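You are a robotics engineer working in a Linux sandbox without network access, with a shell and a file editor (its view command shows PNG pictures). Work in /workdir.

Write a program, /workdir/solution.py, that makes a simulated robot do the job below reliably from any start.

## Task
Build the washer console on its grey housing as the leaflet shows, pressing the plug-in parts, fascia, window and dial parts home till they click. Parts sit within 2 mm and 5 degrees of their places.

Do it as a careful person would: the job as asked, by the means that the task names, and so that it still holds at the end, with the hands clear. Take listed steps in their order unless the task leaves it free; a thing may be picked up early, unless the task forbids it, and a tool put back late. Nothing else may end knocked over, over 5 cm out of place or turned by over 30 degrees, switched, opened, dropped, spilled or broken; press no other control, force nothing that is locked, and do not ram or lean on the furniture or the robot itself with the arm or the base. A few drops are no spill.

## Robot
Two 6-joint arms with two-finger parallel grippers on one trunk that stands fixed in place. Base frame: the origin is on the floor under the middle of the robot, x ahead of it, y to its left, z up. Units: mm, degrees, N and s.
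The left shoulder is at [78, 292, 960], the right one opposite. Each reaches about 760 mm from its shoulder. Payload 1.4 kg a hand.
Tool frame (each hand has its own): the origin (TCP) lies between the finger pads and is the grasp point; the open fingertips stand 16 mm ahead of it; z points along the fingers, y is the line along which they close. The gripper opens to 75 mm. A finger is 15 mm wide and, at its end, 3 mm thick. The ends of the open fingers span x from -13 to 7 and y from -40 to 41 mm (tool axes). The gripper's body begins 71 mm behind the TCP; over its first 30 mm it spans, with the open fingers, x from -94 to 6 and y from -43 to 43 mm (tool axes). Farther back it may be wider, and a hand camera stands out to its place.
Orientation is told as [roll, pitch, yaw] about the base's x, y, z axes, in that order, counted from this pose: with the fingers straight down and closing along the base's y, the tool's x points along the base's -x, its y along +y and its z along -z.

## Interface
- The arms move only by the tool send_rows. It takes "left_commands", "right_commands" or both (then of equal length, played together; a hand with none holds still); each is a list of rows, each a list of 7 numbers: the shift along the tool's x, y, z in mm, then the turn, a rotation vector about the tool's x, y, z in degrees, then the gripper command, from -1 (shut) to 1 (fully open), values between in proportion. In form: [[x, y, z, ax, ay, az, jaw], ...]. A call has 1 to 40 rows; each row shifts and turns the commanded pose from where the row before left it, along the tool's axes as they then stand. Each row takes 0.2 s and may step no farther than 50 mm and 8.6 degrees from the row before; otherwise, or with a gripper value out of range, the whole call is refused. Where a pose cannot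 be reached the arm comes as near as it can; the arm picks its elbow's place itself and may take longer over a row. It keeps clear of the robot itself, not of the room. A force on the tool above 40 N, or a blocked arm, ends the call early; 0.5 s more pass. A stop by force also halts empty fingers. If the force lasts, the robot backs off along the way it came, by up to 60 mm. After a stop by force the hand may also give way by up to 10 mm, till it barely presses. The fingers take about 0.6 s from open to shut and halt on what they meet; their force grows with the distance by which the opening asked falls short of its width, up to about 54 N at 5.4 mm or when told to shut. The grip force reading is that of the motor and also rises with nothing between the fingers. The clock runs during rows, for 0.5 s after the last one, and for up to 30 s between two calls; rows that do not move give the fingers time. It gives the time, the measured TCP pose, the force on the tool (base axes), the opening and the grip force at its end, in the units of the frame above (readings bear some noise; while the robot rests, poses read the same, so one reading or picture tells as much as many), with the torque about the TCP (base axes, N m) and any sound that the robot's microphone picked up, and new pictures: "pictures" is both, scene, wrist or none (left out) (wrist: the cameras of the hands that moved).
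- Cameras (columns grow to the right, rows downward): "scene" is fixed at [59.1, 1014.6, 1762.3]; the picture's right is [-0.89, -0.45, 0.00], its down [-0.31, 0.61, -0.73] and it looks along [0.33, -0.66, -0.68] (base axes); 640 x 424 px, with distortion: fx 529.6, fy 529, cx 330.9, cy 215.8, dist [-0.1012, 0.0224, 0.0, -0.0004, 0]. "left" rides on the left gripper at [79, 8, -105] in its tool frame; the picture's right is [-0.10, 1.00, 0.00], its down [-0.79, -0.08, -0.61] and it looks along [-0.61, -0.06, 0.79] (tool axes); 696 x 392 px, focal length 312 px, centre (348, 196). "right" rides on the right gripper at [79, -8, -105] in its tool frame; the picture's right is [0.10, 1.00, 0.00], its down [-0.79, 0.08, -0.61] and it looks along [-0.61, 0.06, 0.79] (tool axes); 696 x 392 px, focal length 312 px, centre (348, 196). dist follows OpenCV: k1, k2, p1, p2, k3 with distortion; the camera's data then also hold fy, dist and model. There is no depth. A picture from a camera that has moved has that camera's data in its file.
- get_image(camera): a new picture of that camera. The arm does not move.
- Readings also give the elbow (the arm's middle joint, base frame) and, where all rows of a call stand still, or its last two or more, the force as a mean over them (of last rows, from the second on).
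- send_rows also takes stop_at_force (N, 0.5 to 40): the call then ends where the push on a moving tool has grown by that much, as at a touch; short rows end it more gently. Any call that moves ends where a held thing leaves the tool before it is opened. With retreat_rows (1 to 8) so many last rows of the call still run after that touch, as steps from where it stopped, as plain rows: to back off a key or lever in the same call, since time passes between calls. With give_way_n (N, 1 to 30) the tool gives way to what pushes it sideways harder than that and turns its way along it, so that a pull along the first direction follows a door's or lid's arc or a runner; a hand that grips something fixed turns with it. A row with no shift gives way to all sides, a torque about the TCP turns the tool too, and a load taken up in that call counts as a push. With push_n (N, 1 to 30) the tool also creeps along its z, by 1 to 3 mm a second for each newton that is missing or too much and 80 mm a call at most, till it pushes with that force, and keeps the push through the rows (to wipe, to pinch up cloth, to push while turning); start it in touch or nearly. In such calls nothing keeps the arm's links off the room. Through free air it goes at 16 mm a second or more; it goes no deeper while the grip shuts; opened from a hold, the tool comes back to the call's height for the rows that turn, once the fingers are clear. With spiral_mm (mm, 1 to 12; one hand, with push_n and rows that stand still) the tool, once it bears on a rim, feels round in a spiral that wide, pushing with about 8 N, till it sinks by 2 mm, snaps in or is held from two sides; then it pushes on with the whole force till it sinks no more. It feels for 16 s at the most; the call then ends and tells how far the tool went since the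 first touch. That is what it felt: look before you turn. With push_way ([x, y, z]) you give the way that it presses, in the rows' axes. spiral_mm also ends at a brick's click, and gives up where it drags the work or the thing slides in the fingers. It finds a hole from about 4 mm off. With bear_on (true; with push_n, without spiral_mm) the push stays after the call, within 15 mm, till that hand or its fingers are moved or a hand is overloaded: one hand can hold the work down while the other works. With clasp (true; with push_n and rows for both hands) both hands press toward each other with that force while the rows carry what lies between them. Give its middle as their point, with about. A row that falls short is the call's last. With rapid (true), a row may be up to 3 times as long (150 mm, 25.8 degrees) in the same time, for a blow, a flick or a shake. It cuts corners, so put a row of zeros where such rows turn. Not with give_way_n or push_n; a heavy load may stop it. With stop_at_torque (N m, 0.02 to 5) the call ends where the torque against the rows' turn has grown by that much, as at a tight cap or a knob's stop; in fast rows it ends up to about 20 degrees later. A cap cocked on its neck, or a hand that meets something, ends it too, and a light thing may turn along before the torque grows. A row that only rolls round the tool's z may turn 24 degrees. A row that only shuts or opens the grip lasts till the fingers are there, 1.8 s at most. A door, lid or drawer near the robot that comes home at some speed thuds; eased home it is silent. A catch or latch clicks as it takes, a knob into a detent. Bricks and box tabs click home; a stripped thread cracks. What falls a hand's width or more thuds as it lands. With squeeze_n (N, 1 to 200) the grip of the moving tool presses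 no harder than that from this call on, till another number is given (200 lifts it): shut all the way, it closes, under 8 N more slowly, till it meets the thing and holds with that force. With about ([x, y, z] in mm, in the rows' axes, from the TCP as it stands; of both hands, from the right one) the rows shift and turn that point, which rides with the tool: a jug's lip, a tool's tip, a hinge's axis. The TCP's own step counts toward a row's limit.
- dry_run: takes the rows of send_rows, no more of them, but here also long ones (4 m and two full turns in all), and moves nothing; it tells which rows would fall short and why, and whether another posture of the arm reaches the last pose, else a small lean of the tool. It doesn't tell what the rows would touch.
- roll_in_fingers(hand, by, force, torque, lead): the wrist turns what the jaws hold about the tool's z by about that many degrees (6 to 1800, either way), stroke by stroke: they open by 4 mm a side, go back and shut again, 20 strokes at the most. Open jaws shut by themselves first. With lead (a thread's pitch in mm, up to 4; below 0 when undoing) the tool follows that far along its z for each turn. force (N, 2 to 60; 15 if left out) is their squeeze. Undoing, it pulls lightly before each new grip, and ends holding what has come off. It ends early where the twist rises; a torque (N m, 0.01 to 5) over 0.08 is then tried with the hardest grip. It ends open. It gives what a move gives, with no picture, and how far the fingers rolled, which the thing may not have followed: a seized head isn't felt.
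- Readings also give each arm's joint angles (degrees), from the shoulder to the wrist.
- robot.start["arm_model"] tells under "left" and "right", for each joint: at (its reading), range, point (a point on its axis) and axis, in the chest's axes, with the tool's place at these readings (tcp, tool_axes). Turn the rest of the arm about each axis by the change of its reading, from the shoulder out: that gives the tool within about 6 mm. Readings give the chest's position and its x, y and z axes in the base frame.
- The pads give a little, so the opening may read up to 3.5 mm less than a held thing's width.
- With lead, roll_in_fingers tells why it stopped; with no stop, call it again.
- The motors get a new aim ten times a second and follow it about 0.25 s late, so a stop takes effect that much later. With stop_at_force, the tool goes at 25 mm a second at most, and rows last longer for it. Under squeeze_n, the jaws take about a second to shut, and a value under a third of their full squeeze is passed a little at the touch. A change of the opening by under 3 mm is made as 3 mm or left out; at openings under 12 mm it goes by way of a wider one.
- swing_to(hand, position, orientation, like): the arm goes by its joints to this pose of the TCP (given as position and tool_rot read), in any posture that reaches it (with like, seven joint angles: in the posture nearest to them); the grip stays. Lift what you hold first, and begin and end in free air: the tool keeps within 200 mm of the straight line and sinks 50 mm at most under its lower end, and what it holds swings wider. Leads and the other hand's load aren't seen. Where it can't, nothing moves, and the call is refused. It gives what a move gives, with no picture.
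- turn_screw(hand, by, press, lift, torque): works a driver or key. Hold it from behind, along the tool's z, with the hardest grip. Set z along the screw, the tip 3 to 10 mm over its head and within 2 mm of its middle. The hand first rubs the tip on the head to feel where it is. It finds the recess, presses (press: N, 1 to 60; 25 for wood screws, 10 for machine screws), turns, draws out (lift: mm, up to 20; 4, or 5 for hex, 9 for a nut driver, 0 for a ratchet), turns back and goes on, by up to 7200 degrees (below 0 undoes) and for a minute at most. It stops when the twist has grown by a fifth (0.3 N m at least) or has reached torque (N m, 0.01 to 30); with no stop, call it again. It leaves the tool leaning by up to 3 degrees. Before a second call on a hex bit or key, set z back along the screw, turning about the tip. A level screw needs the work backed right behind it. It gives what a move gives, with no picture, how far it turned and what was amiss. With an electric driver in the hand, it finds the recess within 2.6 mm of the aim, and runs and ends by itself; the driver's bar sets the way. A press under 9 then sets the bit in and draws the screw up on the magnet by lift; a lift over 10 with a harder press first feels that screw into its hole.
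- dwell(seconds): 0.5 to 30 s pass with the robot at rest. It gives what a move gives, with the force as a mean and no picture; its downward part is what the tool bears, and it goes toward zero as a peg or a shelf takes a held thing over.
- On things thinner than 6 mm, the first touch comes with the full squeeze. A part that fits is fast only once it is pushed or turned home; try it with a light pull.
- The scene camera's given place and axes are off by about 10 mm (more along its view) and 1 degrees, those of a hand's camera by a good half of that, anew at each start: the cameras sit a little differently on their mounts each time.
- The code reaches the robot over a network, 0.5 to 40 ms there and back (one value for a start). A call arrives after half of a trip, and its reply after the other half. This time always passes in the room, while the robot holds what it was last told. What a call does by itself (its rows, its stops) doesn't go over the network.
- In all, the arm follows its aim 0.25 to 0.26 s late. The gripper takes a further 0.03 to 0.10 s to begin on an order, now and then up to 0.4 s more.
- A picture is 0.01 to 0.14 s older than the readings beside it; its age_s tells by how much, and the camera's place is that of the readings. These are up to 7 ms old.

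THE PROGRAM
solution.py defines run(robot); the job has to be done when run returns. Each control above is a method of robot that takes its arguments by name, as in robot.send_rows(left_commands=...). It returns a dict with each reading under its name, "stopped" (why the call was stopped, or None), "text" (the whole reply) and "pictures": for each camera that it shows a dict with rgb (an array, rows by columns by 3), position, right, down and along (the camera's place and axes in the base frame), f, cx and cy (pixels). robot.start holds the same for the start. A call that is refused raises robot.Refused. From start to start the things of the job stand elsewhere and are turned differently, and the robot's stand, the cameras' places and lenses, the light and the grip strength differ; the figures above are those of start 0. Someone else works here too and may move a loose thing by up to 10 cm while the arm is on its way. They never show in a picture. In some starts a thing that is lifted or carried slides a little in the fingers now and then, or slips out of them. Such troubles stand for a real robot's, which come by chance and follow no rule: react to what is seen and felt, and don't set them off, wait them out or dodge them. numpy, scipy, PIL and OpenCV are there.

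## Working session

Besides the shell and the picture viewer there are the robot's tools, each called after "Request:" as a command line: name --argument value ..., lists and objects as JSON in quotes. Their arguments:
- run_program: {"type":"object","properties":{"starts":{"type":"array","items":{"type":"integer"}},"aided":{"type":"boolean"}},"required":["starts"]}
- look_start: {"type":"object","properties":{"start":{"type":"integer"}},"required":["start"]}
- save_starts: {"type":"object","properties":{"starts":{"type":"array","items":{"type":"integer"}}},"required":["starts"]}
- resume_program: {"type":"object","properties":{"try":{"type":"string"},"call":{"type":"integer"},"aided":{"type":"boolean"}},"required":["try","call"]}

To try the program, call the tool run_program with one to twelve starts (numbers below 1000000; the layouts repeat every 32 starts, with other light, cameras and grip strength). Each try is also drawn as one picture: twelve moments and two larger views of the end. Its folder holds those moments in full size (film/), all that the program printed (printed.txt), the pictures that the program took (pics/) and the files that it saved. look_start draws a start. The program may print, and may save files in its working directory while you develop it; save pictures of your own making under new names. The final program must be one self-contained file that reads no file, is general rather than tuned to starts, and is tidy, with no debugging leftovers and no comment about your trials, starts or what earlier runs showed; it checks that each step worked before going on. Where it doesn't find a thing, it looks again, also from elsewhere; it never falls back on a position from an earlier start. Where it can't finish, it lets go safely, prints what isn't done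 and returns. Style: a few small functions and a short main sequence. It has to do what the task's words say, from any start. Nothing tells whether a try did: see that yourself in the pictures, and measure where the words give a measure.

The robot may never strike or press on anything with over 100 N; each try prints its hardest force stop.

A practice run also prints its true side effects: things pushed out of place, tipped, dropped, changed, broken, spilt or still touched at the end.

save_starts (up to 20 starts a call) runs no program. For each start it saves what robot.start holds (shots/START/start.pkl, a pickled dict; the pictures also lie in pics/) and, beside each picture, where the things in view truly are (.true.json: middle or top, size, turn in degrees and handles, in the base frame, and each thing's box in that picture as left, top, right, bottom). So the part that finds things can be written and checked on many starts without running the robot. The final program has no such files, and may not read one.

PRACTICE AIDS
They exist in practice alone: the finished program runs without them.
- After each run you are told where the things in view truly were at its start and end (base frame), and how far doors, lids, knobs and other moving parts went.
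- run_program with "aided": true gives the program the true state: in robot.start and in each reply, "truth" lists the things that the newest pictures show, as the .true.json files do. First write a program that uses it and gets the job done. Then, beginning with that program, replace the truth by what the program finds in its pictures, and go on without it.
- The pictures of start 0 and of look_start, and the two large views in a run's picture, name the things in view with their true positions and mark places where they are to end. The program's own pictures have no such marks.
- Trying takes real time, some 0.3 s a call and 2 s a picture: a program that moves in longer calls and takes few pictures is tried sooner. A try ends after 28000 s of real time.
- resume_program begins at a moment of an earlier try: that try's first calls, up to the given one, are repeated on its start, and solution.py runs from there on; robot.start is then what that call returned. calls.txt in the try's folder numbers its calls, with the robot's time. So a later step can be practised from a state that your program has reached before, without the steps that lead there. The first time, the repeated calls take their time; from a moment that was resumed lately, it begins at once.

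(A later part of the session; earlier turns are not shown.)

```bash
cd /workdir; cat src/d_view.py src/e_arm.py
```

```text
# ---------------------------------------------------------------- pictures and edge fitting

OPPONENT = np.array([[1 / 3, 1 / 3, 1 / 3], [1.2, -1.2, 0], [-0.7, -0.7, 1.4]], np.float32)
HUE = np.array([[-1, 0, 1], [-0.5, 1, -0.5], [1 / 3, 1 / 3, 1 / 3]], np.float32)


def hue(rgb):
    """How much bluer, greener and brighter a colour is than the table, as logarithms."""
    return np.log((np.asarray(rgb, np.float32) + 8) / (BLUE_TOP + 8).astype(np.float32)) @ HUE.T


def unlike(hues, rgb, vague=1):
    """From 0 where the hues may be those of this colour in some light, to 1."""
    wanted = hue(rgb)
    vivid = np.minimum(length(wanted[..., :2]), length((wanted - hue(GREY))[..., :2]))
    room = np.float32([0.055, 0.03, 0.5]) + vivid[..., None] * np.float32([0.28, 0.18, 0])
    return np.minimum(length((hues - wanted) / room) / (3 * vague), 1) ** 2


class View:
    """A picture, with its colours scaled so that the table has its usual blue, and the camera's pose."""

    def __init__(self, picture, pose=None):
        self.focal = np.array([picture["f"], picture.get("fy", picture["f"])])
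        self.centre = np.array([picture["cx"], picture["cy"]])
        self.pose = told_pose(picture) if pose is None else pose
        rgb = np.asarray(picture["rgb"], np.float32)
        if "dist" in picture:
            K = np.array([[self.focal[0], 0, self.centre[0]], [0, self.focal[1], self.centre[1]], [0, 0, 1]])
            rgb = cv2.undistort(rgb, K, np.array(picture["dist"], float))
        self.rgb = cv2.GaussianBlur(rgb * (BLUE_TOP / table_colour(rgb)).astype(np.float32), (0, 0), 0.6)
        self.tones, self.hues = self.rgb @ OPPONENT.T, hue(self.rgb)
        self.size = np.array(rgb.shape[1::-1])
        self.riders = []

    def project(self, points):
        local = apply(inv(self.pose), points)
        return local[..., :2] / np.maximum(local[..., 2:], 1) * self.focal + self.centre

    def rays(self, pixels):
        flat = (np.asarray(pixels, float) - self.centre) / self.focal
        return unit(np.c_[flat, np.ones(len(flat))]) @ self.pose[:3, :3].T

    def on_level(self, pixels, z):
        rays = self.rays(pixels)
        return self.pose[:3, 3] + rays * ((z - self.pose[2, 3]) / np.minimum(rays[:, 2:], -1e-3))

    def shows(self, pixels, margin=3):
        return np.all((pixels >= margin) & (pixels <= self.size - 1 - margin), axis=-1)

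    def carried(self):
        """The fingers and what they hold, which ride with the camera."""
        return [Body(rider.solids, self.pose @ rider.pose) for rider in self.riders]


def told_pose(picture):
    T = shift(*picture["position"])
    T[:3, :3] = Rotation.from_matrix(np.c_[picture["right"], picture["down"], picture["along"]]).as_matrix()
    return T


def table_colour(rgb):
    """The colour of the well lit parts of the blue table top."""
    small = cv2.resize(rgb, None, fx=0.2, fy=0.2, interpolation=cv2.INTER_AREA).reshape(-1, 3) + 1
    hue = np.log(small[:, [0, 2]] / small[:, 1:2])
    usual = np.log(BLUE_TOP[[0, 2]] / BLUE_TOP[1])
    near = np.ones(len(small), bool)
    for width in (0.19, 0.13, 0.09, 0.07):
        close = (length(hue - usual) < width) & (hue[:, 1] - hue[:, 0] > 0.17) & (small[:, 1] > 50)
        if close.sum() > 30:
            near, usual = close, np.median(hue[close], axis=0)
    return np.exp([usual[0], 0, usual[1]]) * np.percentile(small[near, 1], 60)


def sample(image, pixels):
    count = pixels.size // 2
    rows = np.resize(pixels.astype(np.float32), (count // 256 + 1, 256, 2))
    found = cv2.remap(image, rows, None, cv2.INTER_LINEAR, borderMode=cv2.BORDER_REPLICATE)
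    return found.reshape(-1, *image.shape[2:])[:count].reshape(pixels.shape[:-1] + image.shape[2:])


class Outline:
    """The edges of a body that a view should show, and the step in colour expected across each."""

    def __init__(self, view, body, others=(), riders=True):
        self.view, self.body, self.shiny = view, body, tuple(body.solids[0].colour) == MIRROR
        eye = view.pose[:3, 3]
        edges = np.vstack([solid.edges(apply(inv(body.pose), eye)) for solid in body.solids])
        self.local, self.along = edges[:, :3], edges[:, 3:]
        ahead = (apply(body.pose, self.local) - eye) @ view.pose[:3, 2] > 30
        self.keep(ahead & view.shows(self.pixels()[0], 5))
        pixels, normal = self.pixels()
        bodies = [body, *others] + (view.carried() if riders else [])
        rays = view.rays(np.vstack([pixels + k * normal for k in (-0.7, 0.7, -3.5, 3.5)]))
        depth, colour, which = (a.reshape(4, len(pixels), *a.shape[1:]) for a in cast(bodies, eye, rays))
        gap = depth - length(apply(body.pose, self.local) - eye)
        own = (which[:2] == 0) & (np.abs(gap[:2]) < 6)
        covered = ((which > 0) & (gap < -6)).any(0) | (gap[:2] < -6).all(0) | (gap[:2] < -12).any(0)
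        self.step = (colour[1] - colour[0]) @ OPPONENT.T
        self.keep(own.any(0) & ~covered & (length(self.step) > 12))

    def keep(self, which):
        for name in ("local", "along", "step"):
            if hasattr(self, name):
                setattr(self, name, getattr(self, name)[which])

    def pixels(self):
        """Where the edges lie in the picture, and their normals there."""
        at = self.view.project(apply(self.body.pose, self.local))
        way = unit(self.view.project(apply(self.body.pose, self.local + 0.1 * self.along)) - at)
        return at, way[:, ::-1] * [1, -1]

    def profiles(self, reach):
        """Offsets along the normals; at each, the colour gradient as expected, and how like the edge it is."""
        at, normal = self.pixels()
        offsets = np.arange(-2 * reach - 2, 2 * reach + 3) / 2
        line = at[:, None] + offsets[:, None] * normal[:, None]
        side = (normal[:, ::-1] * [1, -1])[:, None]
        tones = sum(sample(self.view.tones, line + k * side) for k in (-1, 0, 1)) / 3
        change = tones[:, 4:] - tones[:, :-4]
        rise = length(change) if self.shiny else np.einsum("nsc,nc->ns", change, unit(self.step))
        enough = 14 if self.shiny else 0.2 * length(self.step)[:, None] + 4
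        like = np.clip(rise / (length(change) + 2), 0, 1) * np.tanh(rise.clip(0) / enough)
        return offsets[2:-2], rise, like

    def measure(self, reach):
        """Finds each edge within `reach` pixels; keeps its line in the picture and a weight."""
        at, self.normal = self.pixels()
        self.weight, self.level = np.zeros(len(at)), np.zeros(len(at))
        if len(at):
            offsets, rise, like = self.profiles(reach + 1)
            peak = (rise[:, 1:-1] >= rise[:, :-2]) & (rise[:, 1:-1] > rise[:, 2:])
            strong = np.sqrt(rise.clip(0) / np.maximum(rise.max(1, keepdims=True), 1))
            merit = (like * strong * np.exp(-0.5 * (offsets / (reach + 1)) ** 2))[:, 1:-1] * peak
            rows, best = np.arange(len(at)), merit.argmax(1) + 1
            a, b, c = (rise[rows, best + k] for k in (-1, 0, 1))
            found = offsets[best] + 0.25 * np.clip((a - c) / np.minimum(a - 2 * b + c, -1e-6), -1, 1)
            self.level = np.sum(at * self.normal, 1) + found
            self.weight = like[rows, best] ** 2 * (merit.max(1) > 0.1)

    def misses(self):
        """How far, in pixels, each edge lies from where it was found, and the gradient of that in space."""
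        points = apply(self.body.pose, self.local)
        local = apply(inv(self.view.pose), points)
        scaled = self.normal * self.view.focal / local[:, 2:]
        gradient = np.c_[scaled, -np.sum(scaled * local[:, :2], 1) / local[:, 2]] @ self.view.pose[:3, :3].T
        return np.sum(self.view.project(points) * self.normal, 1) - self.level, points, gradient

    def support(self):
        """The share of the expected edges that the picture shows at their places."""
        if not len(self.local):
            return 0.0
        self.measure(2)
        return float(np.mean(np.sqrt(self.weight) * np.exp(-0.5 * (self.misses()[0] / 0.9) ** 2)))


class Free:
    """Lets views or bodies move together in a fit, by about `sigma` along and about the axes of `frame`."""

    def __init__(self, owners, sigma, frame):
        self.owners, self.sigma, self.frame = owners, np.maximum(sigma, 1e-3), twist(untwist(frame))
        self.value = np.zeros(6)

    def nudge(self, step):
        self.value = self.value + step
        move = self.frame @ twist(step) @ inv(self.frame)
        for owner in self.owners:
            owner.pose = move @ owner.pose

    def motions(self):
        """How each owner shifts and turns about the base's axes for a unit step of each value."""
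        R, M = self.frame[:3, :3], np.zeros((6, 6))
        M[:3, :3], M[3:, 3:], M[:3, 3:] = R, R, np.radians(np.cross(self.frame[:3, 3], R.T).T)
        return {owner: M for owner in self.owners}


def fit(outlines, frees, reaches=(6, 4, 3, 2, 2), noise=0.7):
    """Moves what is free till the outlines lie on the edges of their pictures. Gives the covariance."""
    prior = np.concatenate([free.sigma for free in frees]) ** -2.0
    ends = np.cumsum([0] + [len(free.sigma) for free in frees])
    for reach in reaches:
        motion = collections.defaultdict(lambda: np.zeros((6, len(prior))))
        for free, first, last in zip(frees, ends, ends[1:]):
            for owner, M in free.motions().items():
                motion[owner][:, first:last] = M
        for outline in outlines:
            outline.measure(reach)
        for scale in (reach, reach / 2, reach / 4):
            H, g = np.diag(prior), prior * np.concatenate([free.value for free in frees])
            for outline in outlines:
                miss, points, gradient = outline.misses()
                J, M = np.c_[gradient, np.radians(np.cross(points, gradient))], motion[outline.body] - motion[outline.view]
                weight = outline.weight / (1 + (miss / scale) ** 2) ** 2 / (noise * max(1, scale)) ** 2
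                H += M.T @ (J.T @ (J * weight[:, None])) @ M
                g += M.T @ (J.T @ (weight * miss))
            for free, step in zip(frees, np.split(np.linalg.solve(H, -g), ends[1:-1])):
                free.nudge(step)
    return np.linalg.inv(H)


def best_shift(outlines, reach, stride=1):
    """The shift in pixels at which the outlines of one view meet the most edges, and the share that they meet."""
    at, normal = (np.vstack(a) for a in zip(*[outline.pixels() for outline in outlines]))
    step = np.vstack([outline.step for outline in outlines])
    if len(at) < 5:
        return np.zeros(2), 0.0
    few = slice(None, None, 1 + len(at) // 300)
    at, normal, step, tones = at[few], normal[few], step[few], outlines[0].view.tones
    span = np.arange(-reach, reach + 1, stride)
    shifts = np.stack(np.meshgrid(span, span), -1).reshape(-1, 2)
    grid, across = at[:, None] + shifts, (0.8 + 0.4 * stride) * normal[:, None]
    change = sample(tones, grid + across) - sample(tones, grid - across)
    rise = np.einsum("nsc,nc->ns", change, unit(step).astype(np.float32)).clip(0)
    score = np.mean(rise / (length(change) + 2) * np.tanh(rise / (0.3 * length(step)[:, None] + 4)), axis=0)
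    best = np.argmax(score * (1 - 0.1 * (length(shifts) / reach) ** 2))
    return shifts[best].astype(float), float(score[best])


# ---------------------------------------------------------------- the arms

LOW, HIGH = np.array([-148, -88, -999, -88, 2, -118]), np.array([173, 118, 175, 88, 178, 118])
FOREARM = np.hypot(245, 60)
STRAIGHT = np.degrees(np.arctan2(60, 245))  # what the elbow reads when the arm is stretched out
DOWN = np.diag([-1.0, 1, -1, 1])
WRIST_TO_TCP = np.array([44, 0, 166.3])
NARROW = -0.8  # the jaw command with which the fingers hide least
PLAY = 0.11  # degrees, in the first joint
STIFFNESS = np.array([80, 80, 80, 10, 10, 10])  # N m per radian
SAG = np.array([1.46, 2.8, 2.3, 10])  # degrees per metre of lever
SHAKE = np.array([0.6, 1, -1, 1.2, 1.2, 1.2])


def links(sign, q):
    """The frames of shoulder, elbow, wrist, hand and tool. `sign` is 1 for the left arm, -1 for the right."""
    q = np.moveaxis(q, -1, 0)
    shoulder = shift(60, 300 * sign, 960) @ turn(2, -sign * q[0]) @ shift(20) @ turn(1, q[1])
    elbow = shoulder @ shift(z=264) @ turn(1, q[2] - 90)
    wrist = elbow @ shift(245, 0, 60) @ turn(1, q[3] - 90)
    hand = wrist @ shift(z=-74) @ turn(0, sign * (q[4] - 90)) @ turn(2, sign * q[5])
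    return np.array([shoulder, elbow, wrist, hand, hand @ DOWN @ shift(*WRIST_TO_TCP)])


def joints(sign, poses, longest=None):
    """The joint angles for tool poses. Where these are too far, the elbow comes out more than straight.

    With `longest`, the wrist comes as near as it can without going farther than that from the shoulder.
    """
    R = poses[..., :3, :3]
    x, y, z = np.moveaxis(poses[..., :3, 3] - R @ WRIST_TO_TCP - [60, 300 * sign, 960], -1, 0)
    way = np.arctan2(y, x)
    c, s, M = np.cos(way)[..., None], np.sin(way)[..., None], R * [-1, 1, -1]
    ahead, across = c * M[..., 0, :] + s * M[..., 1, :], c * M[..., 1, :] - s * M[..., 0, :]
    pitch = np.arctan2(ahead[..., 2], M[..., 2, 2])
    out, up = np.hypot(x, y) - 20 + 74 * np.sin(pitch), z + 74 * np.cos(pitch)
    far = np.clip(np.hypot(out, up), 30, longest or 263.999 + FOREARM)
    shoulder = np.arctan2(out, up) - np.arccos((264 ** 2 + far ** 2 - FOREARM ** 2) / (2 * 264 * far))
    elbow = np.arccos((far ** 2 - 264 ** 2 - FOREARM ** 2) / (2 * 264 * FOREARM))
    elbow = elbow + np.radians(STRAIGHT + (0 if longest else far - np.hypot(out, up)))
    return np.degrees(np.stack([-sign * way, shoulder, elbow, pitch - shoulder - elbow + np.pi,
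                                np.pi / 2 - sign * np.arcsin(across[..., 2].clip(-1, 1)),
                                sign * np.arctan2(across[..., 0], across[..., 1])], -1))


def usual_mount(sign):
    """The camera's pose in the tool's frame."""
    right, down = np.array([-0.0975 * sign, 0.9952, 0.001]), np.array([-0.7872, -0.077 * sign, -0.6118])
    T = shift(79, 8 * sign, -105)
    T[:3, :3] = Rotation.from_matrix(np.c_[right, down, np.cross(right, down)]).as_matrix()
    return T


def between(a, b, step, degrees):
    """Poses on the straight way from a to b, no farther apart than `step` and `degrees`."""
    way = untwist(inv(a) @ b)
    count = int(np.ceil(max(length(way[:3]) / step, length(way[3:]) / degrees, 1e-9)))
    return [a @ twist(way * (i + 1) / count) for i in range(count)]


class Arm:
    """One arm. Its methods take and give true poses: `flaws` turns them into the poses that the robot reads.

    The flaws are the six joints' offsets, more sag in the wrist, and the shift and pitch of the arm's foot.
    `drift` is what the pictures add to them near the place where the hand works.
    """

    def __init__(self, robot, side):
        self.robot, self.side, self.sign = robot, side, 1 if side == "left" else -1
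        self.flaws, self.play, self.q, self.mount = np.zeros(11), 0.0, None, usual_mount(self.sign)
        self.held, self.in_hand, self.gripped = None, None, 0  # the load, its pose in the tool's frame and its width
        self.view, self.clicks, self.drift = None, 0, np.eye(4)
        self.setbacks = []  # tool poses at which something went wrong, and how much to shun each
        self.read(robot.start)
        self.aim, self.jaw = self.told, 1.0

    def read(self, reply):
        self.reply, self.width = reply, reply[self.side + "_grip_width"]
        self.force = np.array(reply[self.side + "_contact_force"])
        self.told = shift(*reply[self.side + "_position"])
        self.told[:3, :3] = Rotation.from_euler("xyz", reply[self.side + "_tool_rot"], degrees=True).as_matrix()
        self.told = self.told @ DOWN
        before, self.q = self.q, joints(self.sign, self.told)
        if before is not None:
            self.play = np.clip(self.play + before[0] - self.q[0], -PLAY, PLAY)
        if self.held:
            self.held.pose = self.tool() @ self.in_hand

    def bend(self, q):
        """By how much the true joint angles differ from their readings."""
        frames = links(self.sign, q)[:, :3]
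        axes = [frames[0, :, 1]] * 3 + [self.sign * frames[2, :, 0]]
        lever = np.sum(np.cross(UP, frames[3:, :, 3].mean(0) - frames[:4, :, 3]) * axes, 1) / 1000
        return self.flaws[:6] + np.r_[0, -0.3 * np.eye(4)[1] + (SAG + self.flaws[6] * np.eye(4)[2]) * lever, 0]

    def stand(self):
        """How the whole arm is displaced. The readings hide most of what the wrist's offsets do to the TCP."""
        pitch, roll, spin = self.flaws[3:6]
        hidden = [1.7 + 4.25 * pitch, self.sign * (0.5 - 1.1 * roll + 0.55 * spin), 0.4 - 0.55 * pitch]
        foot = shift(60, 300 * self.sign, 960)
        return foot @ shift(*(hidden + self.flaws[7:10])) @ turn(1, self.flaws[10] - 0.9) @ inv(foot)

    def tool_at(self, q, play):
        return self.stand() @ links(self.sign, q + self.bend(q) + [play, 0, 0, 0, 0, 0])[-1]

    def tool(self):
        return self.drift @ self.tool_at(self.q, self.play)

    def as_told(self, pose):
        q = joints(self.sign, inv(self.drift @ self.stand()) @ pose, 514.5)
        return links(self.sign, q - self.bend(q - self.bend(q)))[-1]

    def rows(self, poses):
        return [[*map(float, untwist(inv(a) @ b)), self.jaw] for a, b in itertools.pairwise([self.aim, *poses])]

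    def send(self, aims, step=40, **options):
        """Moves through poses as the robot reads them."""
        poses = [pose for a, b in itertools.pairwise([self.aim, *aims]) for pose in between(a, b, step, 8)]
        for some in (poses[first:first + 40] for first in range(0, len(poses), 40)):
            self.read(self.robot.send_rows(**{self.side + "_commands": self.rows(some)}, **options))
            self.clicks += any(sound in str(self.reply.get("heard")) for sound in ("click", "snap"))
            short = re.search(r"out of reach.*?row (\d+)", self.reply["text"])
            self.aim = self.told if self.reply["stopped"] else some[int(short[1]) - 1 if short else -1]
            if self.reply["stopped"] or short:
                raise Trouble(self.reply["stopped"] or "a pose is out of reach")
            if self.has_lost_load():
                raise Trouble(f"the {self.held.name} has slipped out")

    def has_lost_load(self):
        return self.held and self.width < 0.7 * self.gripped - 1

    def can_follow(self, poses):
        rows = self.rows([self.as_told(pose) for pose in poses[::-1 - len(poses) // 40][::-1]])
        return "short" not in self.robot.dry_run(**{self.side + "_commands": rows})["text"]

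    def move(self, poses, step=40, **options):
        self.send([self.as_told(pose) for pose in poses], step, **options)

    def glide(self, poses):
        """Moves fast, but starts, turns and stops softly, so that the arm does not swing."""
        aims = [aim for a, b in itertools.pairwise([self.aim, *map(self.as_told, poses)]) for aim in between(a, b, 38, 7.6)]
        for some in np.array_split(np.array(aims), 1 + len(aims) // 36):
            angles = joints(self.sign, np.array([self.aim] * 2 + [*some] + [some[-1]] * 2))
            smooth = ndimage.convolve1d(angles, np.array([1, 2, 3, 2, 1]) / 9, axis=0, mode="nearest")
            self.send([links(self.sign, q)[-1] for q in smooth], step=45)

    def grip(self, width, **options):
        self.jaw = float(np.clip(width / 37.5 - 1, -1, 1))
        self.send([self.aim] * 2, **options)

    def shake(self, poses, sizes):
        """Moves through the poses with a small shake, which frees the joints from their friction."""
        angles = joints(self.sign, np.array([self.as_told(pose) for pose in poses]))
        shaken = [links(self.sign, q + SHAKE * size * (-1) ** i)[-1] for i, (q, size) in enumerate(zip(angles, sizes))]
        self.send(shaken, step=30)
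        self.play = 0.0
        self.read(self.reply)

    def ease(self, pose, size=0.8, last=0.1):
        """Goes straight to a pose near by, with a fading shake."""
        way = between(self.tool(), pose, 2, 1) + [pose] * 6
        self.shake(way, [*np.linspace(size, last, len(way) - 1), 0])

    def settle(self, pose, within=0.8, size=0.9, tries=3):
        """Comes to rest at a pose in free air, and learns how far from its aim the arm rests there."""
        for _ in range(tries):
            self.ease(pose, size)
            self.aim = self.aim @ twist(0.7 * untwist(inv(self.aim) @ self.told))
            if length((self.tool() - pose)[:3, 3] * [1, 1, 0.6]) < within:
                break

    def pressing(self, pose, point, force):
        """What to ask for, so that the soft arm at `pose` presses down on `point` with `force`.

        Where a plumb push would bend the arm too far, the push slants a little away from the shoulder.
        """
        q, local = joints(self.sign, self.as_told(pose)), apply(inv(pose), point)
        at = np.array([apply(links(self.sign, q + d)[-1], local) for d in np.eye(7, 6) * 0.1])
        lever, outward = (at[:6] - at[6]) / np.radians(100), turn(2, -self.sign * q[0])[:3, 0]
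        for slant in np.linspace(0, 0.3, 7):
            aim = links(self.sign, q + np.degrees(force * lever @ (slant * outward - UP) / STIFFNESS))[-1]
            if length((aim - pose)[:3, 3]) < 95:
                break
        return aim

    def press(self, pose, point, most=31):
        """Presses harder and harder till something clicks, and lets up softly. Gives whether it clicked."""
        clicks = self.clicks
        with contextlib.suppress(Trouble):
            for force in np.unique(np.minimum((8, 14, 19, 24, 28, 31), most)):
                self.send([self.pressing(pose, point, force)], step=7)
                if self.clicks > clicks:
                    break
        self.send([self.pressing(pose, point, force * share) for share in (0.3, 0.15, 0.05, 0.01, 0)], step=15)
        return self.clicks > clicks

    def look(self, fresh=True):
        """Takes a picture once the arm is at rest, or the one that came with the last reading."""
        if fresh:
            self.send([self.aim], pictures="wrist")
        view = View(self.reply["pictures"][self.side])
        view.arm, view.q, view.play, view.width = self, self.q, self.play, self.width
        self.view = view
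        self.place(view)
        return view

    def place(self, view):
        """Works out where the camera was for one of its views."""
        view.pose = self.drift @ self.tool_at(view.q, view.play) @ self.mount
        view.riders = [Body(finger_solids(view.width) + PALM[:1], inv(self.mount))]

    def hand(self):
        return Body(finger_solids(self.width) + PALM, self.tool())

    def balls(self, pose):
        """Centres and radii of balls that cover the arm and its load, with the tool at `pose`."""
        shoulder, elbow, wrist, hand, _ = links(self.sign, joints(self.sign, inv(self.stand()) @ pose))[:, :3, 3]
        centres = np.vstack([np.linspace(shoulder, elbow, 4), np.linspace(elbow, wrist, 6), [hand],
                             apply(pose, [(-44, 0, -85), (-20, 0, -30), (0, 0, 5), (83, 0, -120), (30, 0, -135)])])
        radii = [55] * 4 + [50] * 6 + [50, 75, 35 + self.width / 3, 14 + self.width / 2, 30, 35]
        load = apply(pose @ self.in_hand, skin(self.held.solids[:1], 60)) if self.held else np.zeros((0, 3))
        return np.vstack([centres, load]), np.r_[radii, np.full(len(load), 25)]

    def gap(self, pose, other, other_pose=None):
        """How far the arm, with its tool at `pose`, stays from the other one."""
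        (mine, r), (theirs, s) = self.balls(pose), other.balls(other.tool() if other_pose is None else other_pose)
        return np.min(length(mine[:, None] - theirs) - r[:, None] - s)
```

```bash
cd /workdir; cat src/f_plan.py src/g_see.py
```

```text
# ---------------------------------------------------------------- room to move, and plans

ROBOT = Body([box(0, 0, 332, 860, 797, 856), box(0, 0, 130, 400, 700, 1300),
              disc(60, 300, 110, 700, 1000), disc(60, -300, 110, 700, 1000)], np.eye(4))
CORNER, CELLS = np.array([-200, -1000]), np.array([1300, 2000])


def widened(cells, by):
    return cv2.dilate(cells, cv2.getStructuringElement(cv2.MORPH_ELLIPSE, (2 * by + 1, 2 * by + 1)))


def cell_of(points):
    return tuple(np.moveaxis(np.clip((points[..., :2] - CORNER + 0.5).astype(int), 0, CELLS - 1), -1, 0))


def heights(body):
    """The cells under a body, and its height over each."""
    if not np.array_equal(getattr(body, "measured_at", None), body.pose):
        x, y = cell_of(body.corners())
        cells = slice(max(x.min() - 1, 0), x.max() + 2), slice(max(y.min() - 1, 0), y.max() + 2)
        grid = np.stack(np.meshgrid(*[np.arange(n)[s] for n, s in zip(CELLS, cells)], indexing="ij"), -1) + CORNER
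        eye = np.r_[grid.mean((0, 1)), 9e4]
        rays = unit(np.c_[grid.reshape(-1, 2), np.full(grid.size // 2, TABLE)] - eye)
        body.measured_at = body.pose.copy()
        body.heights = cells, (eye[2] + cast([body], eye, rays)[0] * rays[:, 2]).reshape(grid.shape[:2])
    return body.heights


class Relief:
    """How high the things stand over each square millimetre of the table."""

    def __init__(self, bodies):
        self.top = np.full(CELLS, TABLE, np.float32)
        for cells, height in map(heights, [ROBOT, *bodies]):
            self.top[cells] = np.maximum(self.top[cells], height)
        self.widened = functools.cache(functools.partial(widened, self.top))

    def room(self, poses, points, by):
        """For each pose, how far its points stay above all that stands within `by` of them."""
        out = [np.zeros(0)]
        for some in np.split(poses, range(500, len(poses), 500)):
            at = points.astype(np.float32) @ some[:, :3, :3].transpose(0, 2, 1).astype(np.float32) + some[:, None, :3, 3]
            out.append((at[..., 2] - self.widened(by)[cell_of(at)]).min(1))
        return np.concatenate(out)


def leeway(arm, poses):
    """How many degrees the joints keep from their ends. The arm's spare reach and the wrist's way to the body count too."""
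    poses = inv(arm.stand()) @ poses
    q, wrist = joints(arm.sign, poses), poses[..., :3, 3] - poses[..., :3, :3] @ WRIST_TO_TCP
    off_body = np.maximum(wrist[..., 0] - 234 + 0.5 * lean(poses), np.abs(wrist[..., 1]) - 490) / 3
    bent = q[..., 2] - STRAIGHT
    reach = np.where(bent > 0, (264 + FOREARM) * (1 - np.cos(np.radians(bent / 2))), bent)
    spare = np.minimum(q - arm.flaws[:6] - LOW, HIGH - q + arm.flaws[:6]).min(-1)
    return np.minimum(spare, np.minimum(off_body, 0.75 * reach - 1))


def lean(poses):
    return np.degrees(np.arccos(np.clip(-poses[..., 2, 2], -1, 1)))


def awkwardness(arm, relief, poses, openings, lift=50):
    """A cost for working at each tool pose: inf where the arm can't reach it or the hand would touch something."""
    cost = np.full(len(poses), np.inf)
    fair = np.flatnonzero((lean(poses) < 63) & (np.abs(poses[:, 2, 1]) < 0.45))
    spare = np.minimum(leeway(arm, poses[fair]), leeway(arm, raised(poses[fair], lift)))
    for opening in np.unique(openings):
        chosen = (spare > 1) & (openings[fair] == opening)
        some, (close, sparse) = fair[chosen], hand_points(opening)
        tips, rest = relief.room(poses[some], close, 1), relief.room(poses[some], sparse, 9)
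        cramped = 0.3 * (relief.room(poses[some], close, 3) < 0.5) + 0.3 * np.exp(-tips.clip(0) / 1.5) + np.exp(-rest.clip(0) / 6)
        blind = 0.5 * (relief.room(poses[some], np.linspace(arm.mount[:3, 3], 0, 12)[:-3], 3) < 0)
        barely = 3 * ((0.4 - tips).clip(0) + (3.5 - rest).clip(0) / 2 + (3 - spare[chosen]).clip(0))
        cost[some] = np.where((tips > -1.5) & (rest > 0), cramped + blind + barely + 0.5 * np.exp(-spare[chosen] / 8), np.inf)
    for pose, weight in arm.setbacks:
        apart = (poses - pose)[:, :3] / [0.4, 0.4, 0.4, 25]
        cost += weight * np.exp(-np.sum(apart ** 2, axis=(1, 2)))
    return cost


def has_room(world, arm, place):
    """Whether the arm can bring the part that it holds to `place`."""
    tool, relief = (place @ inv(arm.in_hand))[None], Relief([thing for thing in world.things if thing is not arm.held])
    close, sparse = hand_points(round(arm.width))
    return leeway(arm, tool)[0] > -1 and relief.room(tool, close, 0)[0] > -2.5 and relief.room(tool, sparse, 3)[0] > -1


def standing(part):
    """A part's pose when it is moved straight down to the table."""
    return raised(part.pose, TABLE - part.corners()[:, 2].min())


def resting(relief, part):
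    """A part's pose when it is moved straight down onto what lies under it."""
    return raised(part.pose, -relief.room(part.pose[None], part.kind.surface, 0)[0])


def headroom(relief, kind, place):
    """How far above its place a part keeps well clear of all that stands near."""
    return max(kind.entry + 20, 16 + kind.radius / 12 - relief.room(place[None], kind.surface, 6)[0])


@functools.cache
def grasps(kind):
    """The ways to hold a kind of part: the tool's poses in the part's frame, the widths, and a cost for each."""
    found, part = [], Body(kind.solids, np.eye(4))
    for (x, y, z, width, way, depth), spin in itertools.product(kind.grips, (90, -90)[:1 + (kind.turns == 1)]):
        points = np.vstack(hand_points(width + 4))
        for tilt in range(-180, 180, 5):
            pose = shift(x, y, z) @ turn(2, way + spin) @ turn(1, -tilt) @ DOWN @ shift(-1, 0, depth - 16)
            if part.distance(apply(pose, points)).min() > 0.5:
                found.append((pose, width, 0.3 / depth + 0.002 * width))
    return [np.array(column) for column in zip(*found)]


Move = collections.namedtuple("Move", "arm grasp width pick put final")


def ways_to_hold(arms, relief, kind, pose, slack):
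    """For each arm and grasp: its cost with the part at `pose`, and the part's pose in its best turn about z."""
    holds, widths, _ = grasps(kind)
    upright = abs(pose[2, 2]) > 0.98
    count = kind.turns if upright else min(kind.turns, 2)
    turned = np.array([pose @ turn(2, 360 * i / count) for i in range(count)])
    tools, openings = (turned[:, None] @ holds).reshape(-1, 4, 4), np.tile(np.minimum(widths + slack, 75), count)
    lift = max(50, headroom(relief, kind, pose))
    cost = np.hstack([(awkwardness(arm, relief, tools, openings, lift) + (lean(tools) / 90) ** 2).reshape(count, -1) for arm in arms])
    return cost.min(0), turned[cost.argmin(0)]


def free_poses(world, relief, kind, levels):
    """Poses on bare table, spread over the reach of both arms, for a part that lies as in one of the poses `levels`."""
    room = ndimage.distance_transform_edt(((relief.top <= TABLE) & world.bare)[::4, ::4]) * 4
    poses = []
    for x, y, level in itertools.product((260, 380, 500), (-450, -300, -150, 0, 150, 300, 450), levels):
        near = np.array([(x + dx, y + dy) for dx in range(-60, 61, 12) for dy in range(-72, 73, 12)])
        for yaw in range(0, 360 // kind.turns if abs(level[2, 2]) > 0.98 else 360, 30):
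            pose = turn(2, yaw) @ shift(*-apply(level, kind.middle)[:2]) @ level
            free = room[tuple(i // 4 for i in cell_of(near[:, None] + apply(pose, kind.surface[::7])[:, :2]))].min(1)
            if free.max() > 16:
                poses.append(shift(*near[np.argmax(np.minimum(free, 48) - 0.1 * length(near - (x, y)))]) @ pose)
    return np.reshape(poses, (-1, 4, 4))


def places_aside(world, relief, part):
    """Poses on bare table for a part, tilted as it is."""
    poses = free_poses(world, relief, part.kind, [standing(part)])
    return np.vstack([poses @ turn(2, yaw) for yaw in np.linspace(0, 360, part.kind.turns if abs(part.pose[2, 2]) > 0.98 else 1, endpoint=False)])


def pinches(part):
    """Tool poses all around the top of a part, the widths between the pads there, and a cost for each."""
    points = apply(part.pose, part.kind.surface)
    middle = np.r_[part.middle()[:2], max(points[:, 2].mean(), points[:, 2].max() - 16)]
    found = []
    for yaw, roll, leaning in itertools.product(range(0, 360, 15), range(-20, 21, 10), range(-30, 56, 5)):
        tool = shift(*middle) @ turn(2, heading(part.pose[:3, 0]) + yaw) @ turn(0, roll) @ turn(1, -leaning) @ DOWN @ shift(-1, 0, -16)
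        x, y, z = apply(inv(tool), points).T
        for depth in (-3, 0, 3, 6):
            held, near = (y[(np.abs(x) < 8) & (z < ahead + depth)] for ahead in (15, 20))
            if len(held) and np.ptp(near) < min(69, np.ptp(held) + 3):
                flat = min(np.mean(held < held.min() + 1), np.mean(held > held.max() - 1))
                cost = np.ptp(held) / 30 + abs(roll) / 20 - depth / 12 - flat ** 0.5
                found.append((tool @ shift(0, (held.min() + held.max()) / 2, depth), round(np.ptp(held)), cost))
    return [np.array(column) for column in zip(*found)]


def rough_move(world, part, relief):
    """A move that only brings a part to a better spot, held across its middle in any way that the hand can."""
    tools, widths, skew = pinches(part)
    cost = np.array([awkwardness(arm, relief, tools, np.minimum(widths + 9, 75)) + skew for arm in world.arms])
    puts = places_aside(world, relief, part)
    for side, number in zip(*np.unravel_index(np.argsort(cost, axis=None)[:60], cost.shape)):
        arm, grasp, opening = world.arms[side], inv(part.pose) @ tools[number], min(widths[number] + 9, 75)
        if np.isfinite(cost[side, number]) and part.distance(apply(tools[number], hand_points(opening)[0])).min() > 0.5:
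            worth = awkwardness(arm, relief, puts @ grasp, np.full(len(puts), opening))
            worth += np.abs(length(puts[:, :2, 3] - [60, 300 * arm.sign]) - 380) / 150
            if np.isfinite(worth.min(initial=np.inf)):
                return Move(arm, grasp, widths[number], part.pose, puts[worth.argmin()], False)
    raise Trouble(f"no way to take the {part.name}")


def next_move(world, part, goal):
    """The first move on the best way to `goal`: straight there, or to a bare spot where the part is taken anew."""
    kind, arms = part.kind, world.arms
    relief = Relief([thing for thing in world.things if thing is not part])
    holds, widths, grasp_cost = grasps(kind)
    first, picks = ways_to_hold(arms, relief, kind, part.pose, 9)
    to_go, puts = ways_to_hold(arms, relief, kind, raised(goal, kind.loose), 4)
    to_go, final = 2 * to_go + np.tile(grasp_cost, 2), np.ones(len(first), bool)
    levels = [raised(rest, TABLE) for rest in kind.rests]
    if (first + to_go).min() > 1.5 and len(stops := free_poses(world, relief, kind, levels)):
        cost, poses = (np.array(a) for a in zip(*[ways_to_hold(arms, relief, kind, stop, 9) for stop in stops]))
        detour = np.array([length(stop[:3, 3] - part.middle()) + length((stop - goal)[:3, 3]) for stop in stops]) / 3000
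        for _ in range(4):
            through = cost + ((cost + to_go).min(1) + 1 + detour)[:, None] + np.tile(grasp_cost, 2)
            better = np.flatnonzero(through.min(0) < to_go)
            to_go[better], final[better] = through.min(0)[better], False
            puts[better] = poses[through.argmin(0)[better], better]
    best = np.argmin(first + to_go)
    if not np.isfinite(first[best] + to_go[best]):
        return rough_move(world, part, relief)
    side, number = divmod(best, len(holds))
    return Move(arms[side], holds[number], widths[number], picks[best], puts[best], final[best])


def way_to_poke(world, part, point):
    """The arm, its pose and the opening with which the fingertips press best on the top of a part."""
    relief, top = Relief([thing for thing in world.things if thing is not part]), apply(part.pose, (*point, part.kind.height))
    width = part.kind.grips[0][3] if part.kind.turns == ROUND else min(grip[3] for grip in part.kind.grips)
    opening = round(min(0.68 * width, width - 10))
    tools = np.array([hand_pose(top, yaw, leaning) @ shift(-1 - 5 * np.sign(leaning), 0, -16)
                      for yaw in range(0, 360, 15) for leaning in range(-20, 50, 10)])
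    cost = np.array([awkwardness(arm, relief, tools, np.full(len(tools), opening)) + (lean(tools) / 60) ** 2 for arm in world.arms])
    if not np.isfinite(cost.min()):
        raise Trouble(f"no way to press the {part.name}")
    side, number = np.unravel_index(cost.argmin(), cost.shape)
    return world.arms[side], tools[number], opening


def hand_pose(position, yaw=0, leaning=0):
    return shift(*position) @ turn(2, yaw) @ turn(1, -leaning) @ DOWN


def ready_pose(arm, way, out=330, z=900):
    """The hand over the table, `out` from the arm's foot along the heading `way`."""
    return shift(60, 300 * arm.sign) @ turn(2, way) @ hand_pose((out, 0, z))


def route(arm, relief, stations):
    """Poses through the stations, by the joints' shortest way, lifted over what stands there. None if it can't be."""
    stand = arm.stand()
    angles = joints(arm.sign, inv(stand) @ np.array(stations))
    path = stand @ np.array([links(arm.sign, q)[-1] for a, b in itertools.pairwise(angles)
                             for q in np.linspace(a, b, int(np.abs(b - a).max() / 2.5) + 2)])
    close, sparse = hand_points(round(arm.width))
    points = np.vstack([close[::5], sparse] + ([apply(arm.in_hand, skin(arm.held.solids, 15))] if arm.held else []))
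    margin = 20 + (arm.held.kind.radius / 8 if arm.held else 0)
    lift = ndimage.maximum_filter1d((margin - relief.room(path, points, 18)).clip(0, 170), 5)
    for _ in range(14):
        lifted = path + lift[:, None, None] * (shift(z=1) - np.eye(4))
        lift *= np.where(leeway(arm, lifted) > -3, 1, 0.87)
    if np.min(relief.room(lifted[2:-2], points, 6), initial=99) < 4 or leeway(arm, lifted[2:]).min(initial=0) < -6:
        return None
    return [lifted[0]] * 2 * int(lift[0] > 0) + [*lifted[:-1:3]] + [lifted[-1]] * (1 + 2 * int(lift[-1] > 0)) + [stations[-1]]


def clear_route(world, arm, pose):
    """Poses that take the hand to `pose` over the things and clear of the other arm."""
    other, here = world.other(arm), arm.tool()
    relief = Relief([thing for thing in world.things if thing is not arm.held])
    ways = [-arm.sign * joints(arm.sign, end)[0] for end in (arm.told, pose)]
    least = min(15, arm.gap(here, other) - 3)
    for by_way_of in ([], [ready_pose(arm, np.mean(ways), 380)], [ready_pose(arm, way, 380) for way in ways],
                      [ready_pose(arm, way, 260, 940) for way in ways]):
        path = route(arm, relief, [here, *by_way_of, pose])
        if path and min(arm.gap(step, other) for step in path) > least and arm.can_follow(path):
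            return path
    raise Trouble(f"no clear way for the {arm.side} arm")


def travel(world, arm, pose):
    """Takes the hand to a pose. The other arm goes out of the way first, unless it holds something."""
    if not world.other(arm).held:
        with contextlib.suppress(Trouble):
            park(world, world.other(arm))
    if length((arm.tool() - pose)[:3, 3]) > 80:
        arm.drift = np.eye(4)
    arm.glide(clear_route(world, arm, pose))


def park(world, arm):
    pose = ready_pose(arm, 50 * arm.sign, 280, 920)
    if length((arm.tool() - pose)[:3, 3]) > 30:
        arm.drift = np.eye(4)
        arm.glide(clear_route(world, arm, pose))


def viewpoints(world, arm, point, ups, outs=(120, 150, 190, 240, 300, 380)):
    """Poses of the hand, clear of the things, in which its camera shows a point; and the camera's places."""
    eyes = point + np.array([(out * np.cos(a), out * np.sin(a), up) for a in np.radians(range(0, 360, 15)) for out in outs for up in ups])
    stances = [hand_pose((0, 0, 0), yaw, leaning) @ shift(*-arm.mount[:3, 3]) for yaw in range(-36, 37, 12) for leaning in range(-20, 51, 10)]
    poses = (np.array([shift(*eye) @ turn(2, heading(point - eye)) for eye in eyes])[:, None] @ stances).reshape(-1, 4, 4)
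    eyes = np.repeat(eyes, len(stances), axis=0)
    x, y, z = np.einsum("nji,nj->in", (poses @ arm.mount)[:, :3, :3], point - eyes)
    across, down = np.abs(x / z), y / z
    fair = np.flatnonzero((across < 0.8) & (down > -0.42) & (down < np.clip(across - 0.35, -0.15, 0.3)) & (leeway(arm, poses) > 6))
    relief = Relief([thing for thing in world.things if thing is not world.other(arm).held])
    fair = fair[relief.room(poses[fair], np.vstack(hand_points(8))[::3], 20) > 25]
    fair = fair[np.argsort(across[fair])]
    return poses[fair], eyes[fair]


def watch_poses(world, arm, holder, place):
    """Poses from which `arm` sees well, from the side, how the other arm's load meets its place. The best come first."""
    part, work = holder.held, place @ inv(holder.in_hand)
    marks = apply(raised(place, part.kind.entry), part.kind.foot)
    bodies = [thing for thing in world.things if thing is not part]
    bodies += [Body(finger_solids(holder.width) + PALM, raised(work, part.kind.entry)), Body(part.solids, raised(place, part.kind.entry))]
    poses, eyes = viewpoints(world, arm, marks.mean(0), (115, 150, 200))
    sights, own = marks.mean(0) - eyes, unit(marks.mean(0) - (work @ holder.mount)[:3, 3])
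    worth = length(np.cross(unit(sights), own)) * length(unit(sights)[:, :2]) ** 0.5 / length(sights)
    found = {}
    for number in np.argsort(-worth, kind="stable"):
        if len(found) > 2 and worth[number] < max(seen for seen, _ in found.values()):
            break
        eye, to = tuple(eyes[number]), marks - eyes[number]
        if eye not in found and min(arm.gap(poses[number], holder, raised(work, up)) for up in (0, 50)) > 25:
            shown = cast(bodies, eyes[number], unit(to))[0] > length(to) - 2 * part.kind.foot_size
            found[eye] = worth[number] * (shown.mean() + 0.1), poses[number]
    return [pose for _, pose in sorted(found.values(), key=lambda pair: -pair[0])]


# ---------------------------------------------------------------- keeping track of the things

HAND_DOUBT = np.array([1.5, 1.5, 1.5, 0.3, 0.3, 0.3])
GRIP_DOUBT = np.array([1.2, 0.4, 0.8, 1, 3, 1])


class World:
    """The arms, the things, and where the table has been seen bare."""

    def __init__(self, robot):
        self.arms = [Arm(robot, side) for side in ("left", "right")]
        self.things, self.table, self.bare = [], np.zeros(CELLS, bool), np.zeros(CELLS, bool)

    def other(self, arm):
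        return self.arms[arm is self.arms[0]]

    def named(self, name):
        return [thing for thing in self.things if thing.name == name]

    def group(self, thing):
        """A thing and all that is built onto it."""
        return [thing] + [each for part in self.things if part.host is thing for each in self.group(part)]

    def freedom(self, thing):
        """How a thing may differ from what is known of it."""
        for arm in self.arms:
            if arm.held is thing:
                return Free([thing], GRIP_DOUBT, arm.tool())
        seated = np.r_[0.3, 0.3, 0.4, np.full(3, 10 / thing.kind.radius)]
        return Free(self.group(thing), seated if thing.host else lying_doubt(thing), shift(*thing.middle()))


def lying_doubt(thing):
    swing = 60 / thing.kind.radius
    if thing.name == "board":
        return np.array([2, 2, 2, 3, 3, swing])
    if thing.corners()[:, 2].min() > TABLE + 5:
        return np.array([2, 2, 2, 0.7, 0.7, swing])
    return np.array([2, 2, 0.1, swing / 10, swing / 10, swing])


def in_sight(view, thing, far=600):
    points = apply(thing.pose, thing.kind.skin)
    return np.any(view.shows(view.project(points), -10) & (length(points - view.pose[:3, 3]) < far))


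def outlines_in(view, things, hands=()):
    seen = [thing for thing in things if in_sight(view, thing)]
    bodies = seen + list(hands)
    outlines = [Outline(view, body, [other for other in bodies if other is not body] + [ROBOT]) for body in bodies]
    return [outline for outline in outlines if len(outline.local) > 3]


def observe(world, arms):
    """Takes a picture with each arm, and fits the hands and the things in sight. Gives the outlines."""
    views, hands = [arm.look() for arm in arms], [Body(finger_solids(arm.width), arm.tool()) for arm in arms]
    things = [thing for thing in world.things if not thing.kind.rough]
    frees = [Free([view, hand] + [arm.held] * bool(arm.held), HAND_DOUBT, hand.pose)
             for arm, view, hand in zip(arms, views, hands)]
    frees += [world.freedom(thing) for thing in things if any(in_sight(view, thing) for view in views)]
    for reaches in ((8, 6), (5, 4), (3, 2, 2)):
        outlines = [outline for view, own in zip(views, hands)
                    for outline in outlines_in(view, things, [hand for hand in hands if hand is not own])]
        fit(outlines, frees, reaches)
    for arm, hand in zip(arms, hands):
        arm.drift = hand.pose @ inv(arm.tool_at(arm.q, arm.play))
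        if arm.held:
            arm.in_hand = inv(hand.pose) @ arm.held.pose
    return outlines


def support(outlines, thing):
    """How well the pictures bear out that the thing is where it is thought to be, from 0 to 1."""
    own = [outline for outline in outlines if outline.body is thing]
    return sum(outline.support() * len(outline.local) for outline in own) / (4 + sum(len(o.local) for o in own))


def refit(views, thing, doubt, frame, others):
    """Fits one thing to the edges in some views. Gives its support."""
    near = [body for body in others if not isinstance(body, Thing) or length(body.middle() - thing.middle()) < body.kind.radius + 80]
    free = Free([thing], doubt, frame)
    for reaches in ((5, 4, 3), (3, 2, 2)):
        outlines = [Outline(view, thing, near) for view in views]
        fit(outlines, [free], reaches)
    return support(outlines, thing)


def best_guess(world, arms, thing, guesses, doubt, frame):
    """Fits a thing to the arms' last views from each guess, and keeps the best, favouring the first. Gives its support."""
    others = [other for other in world.things if other is not thing] + [arm.hand() for arm in arms[1:] and arms]
    fits = []
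    for thing.pose in guesses:
        fits.append((refit([arm.view for arm in arms], thing, doubt, frame, others) - 0.05 * bool(fits), thing.pose))
    found, thing.pose = max(fits, key=lambda pair: pair[0])
    return found
```

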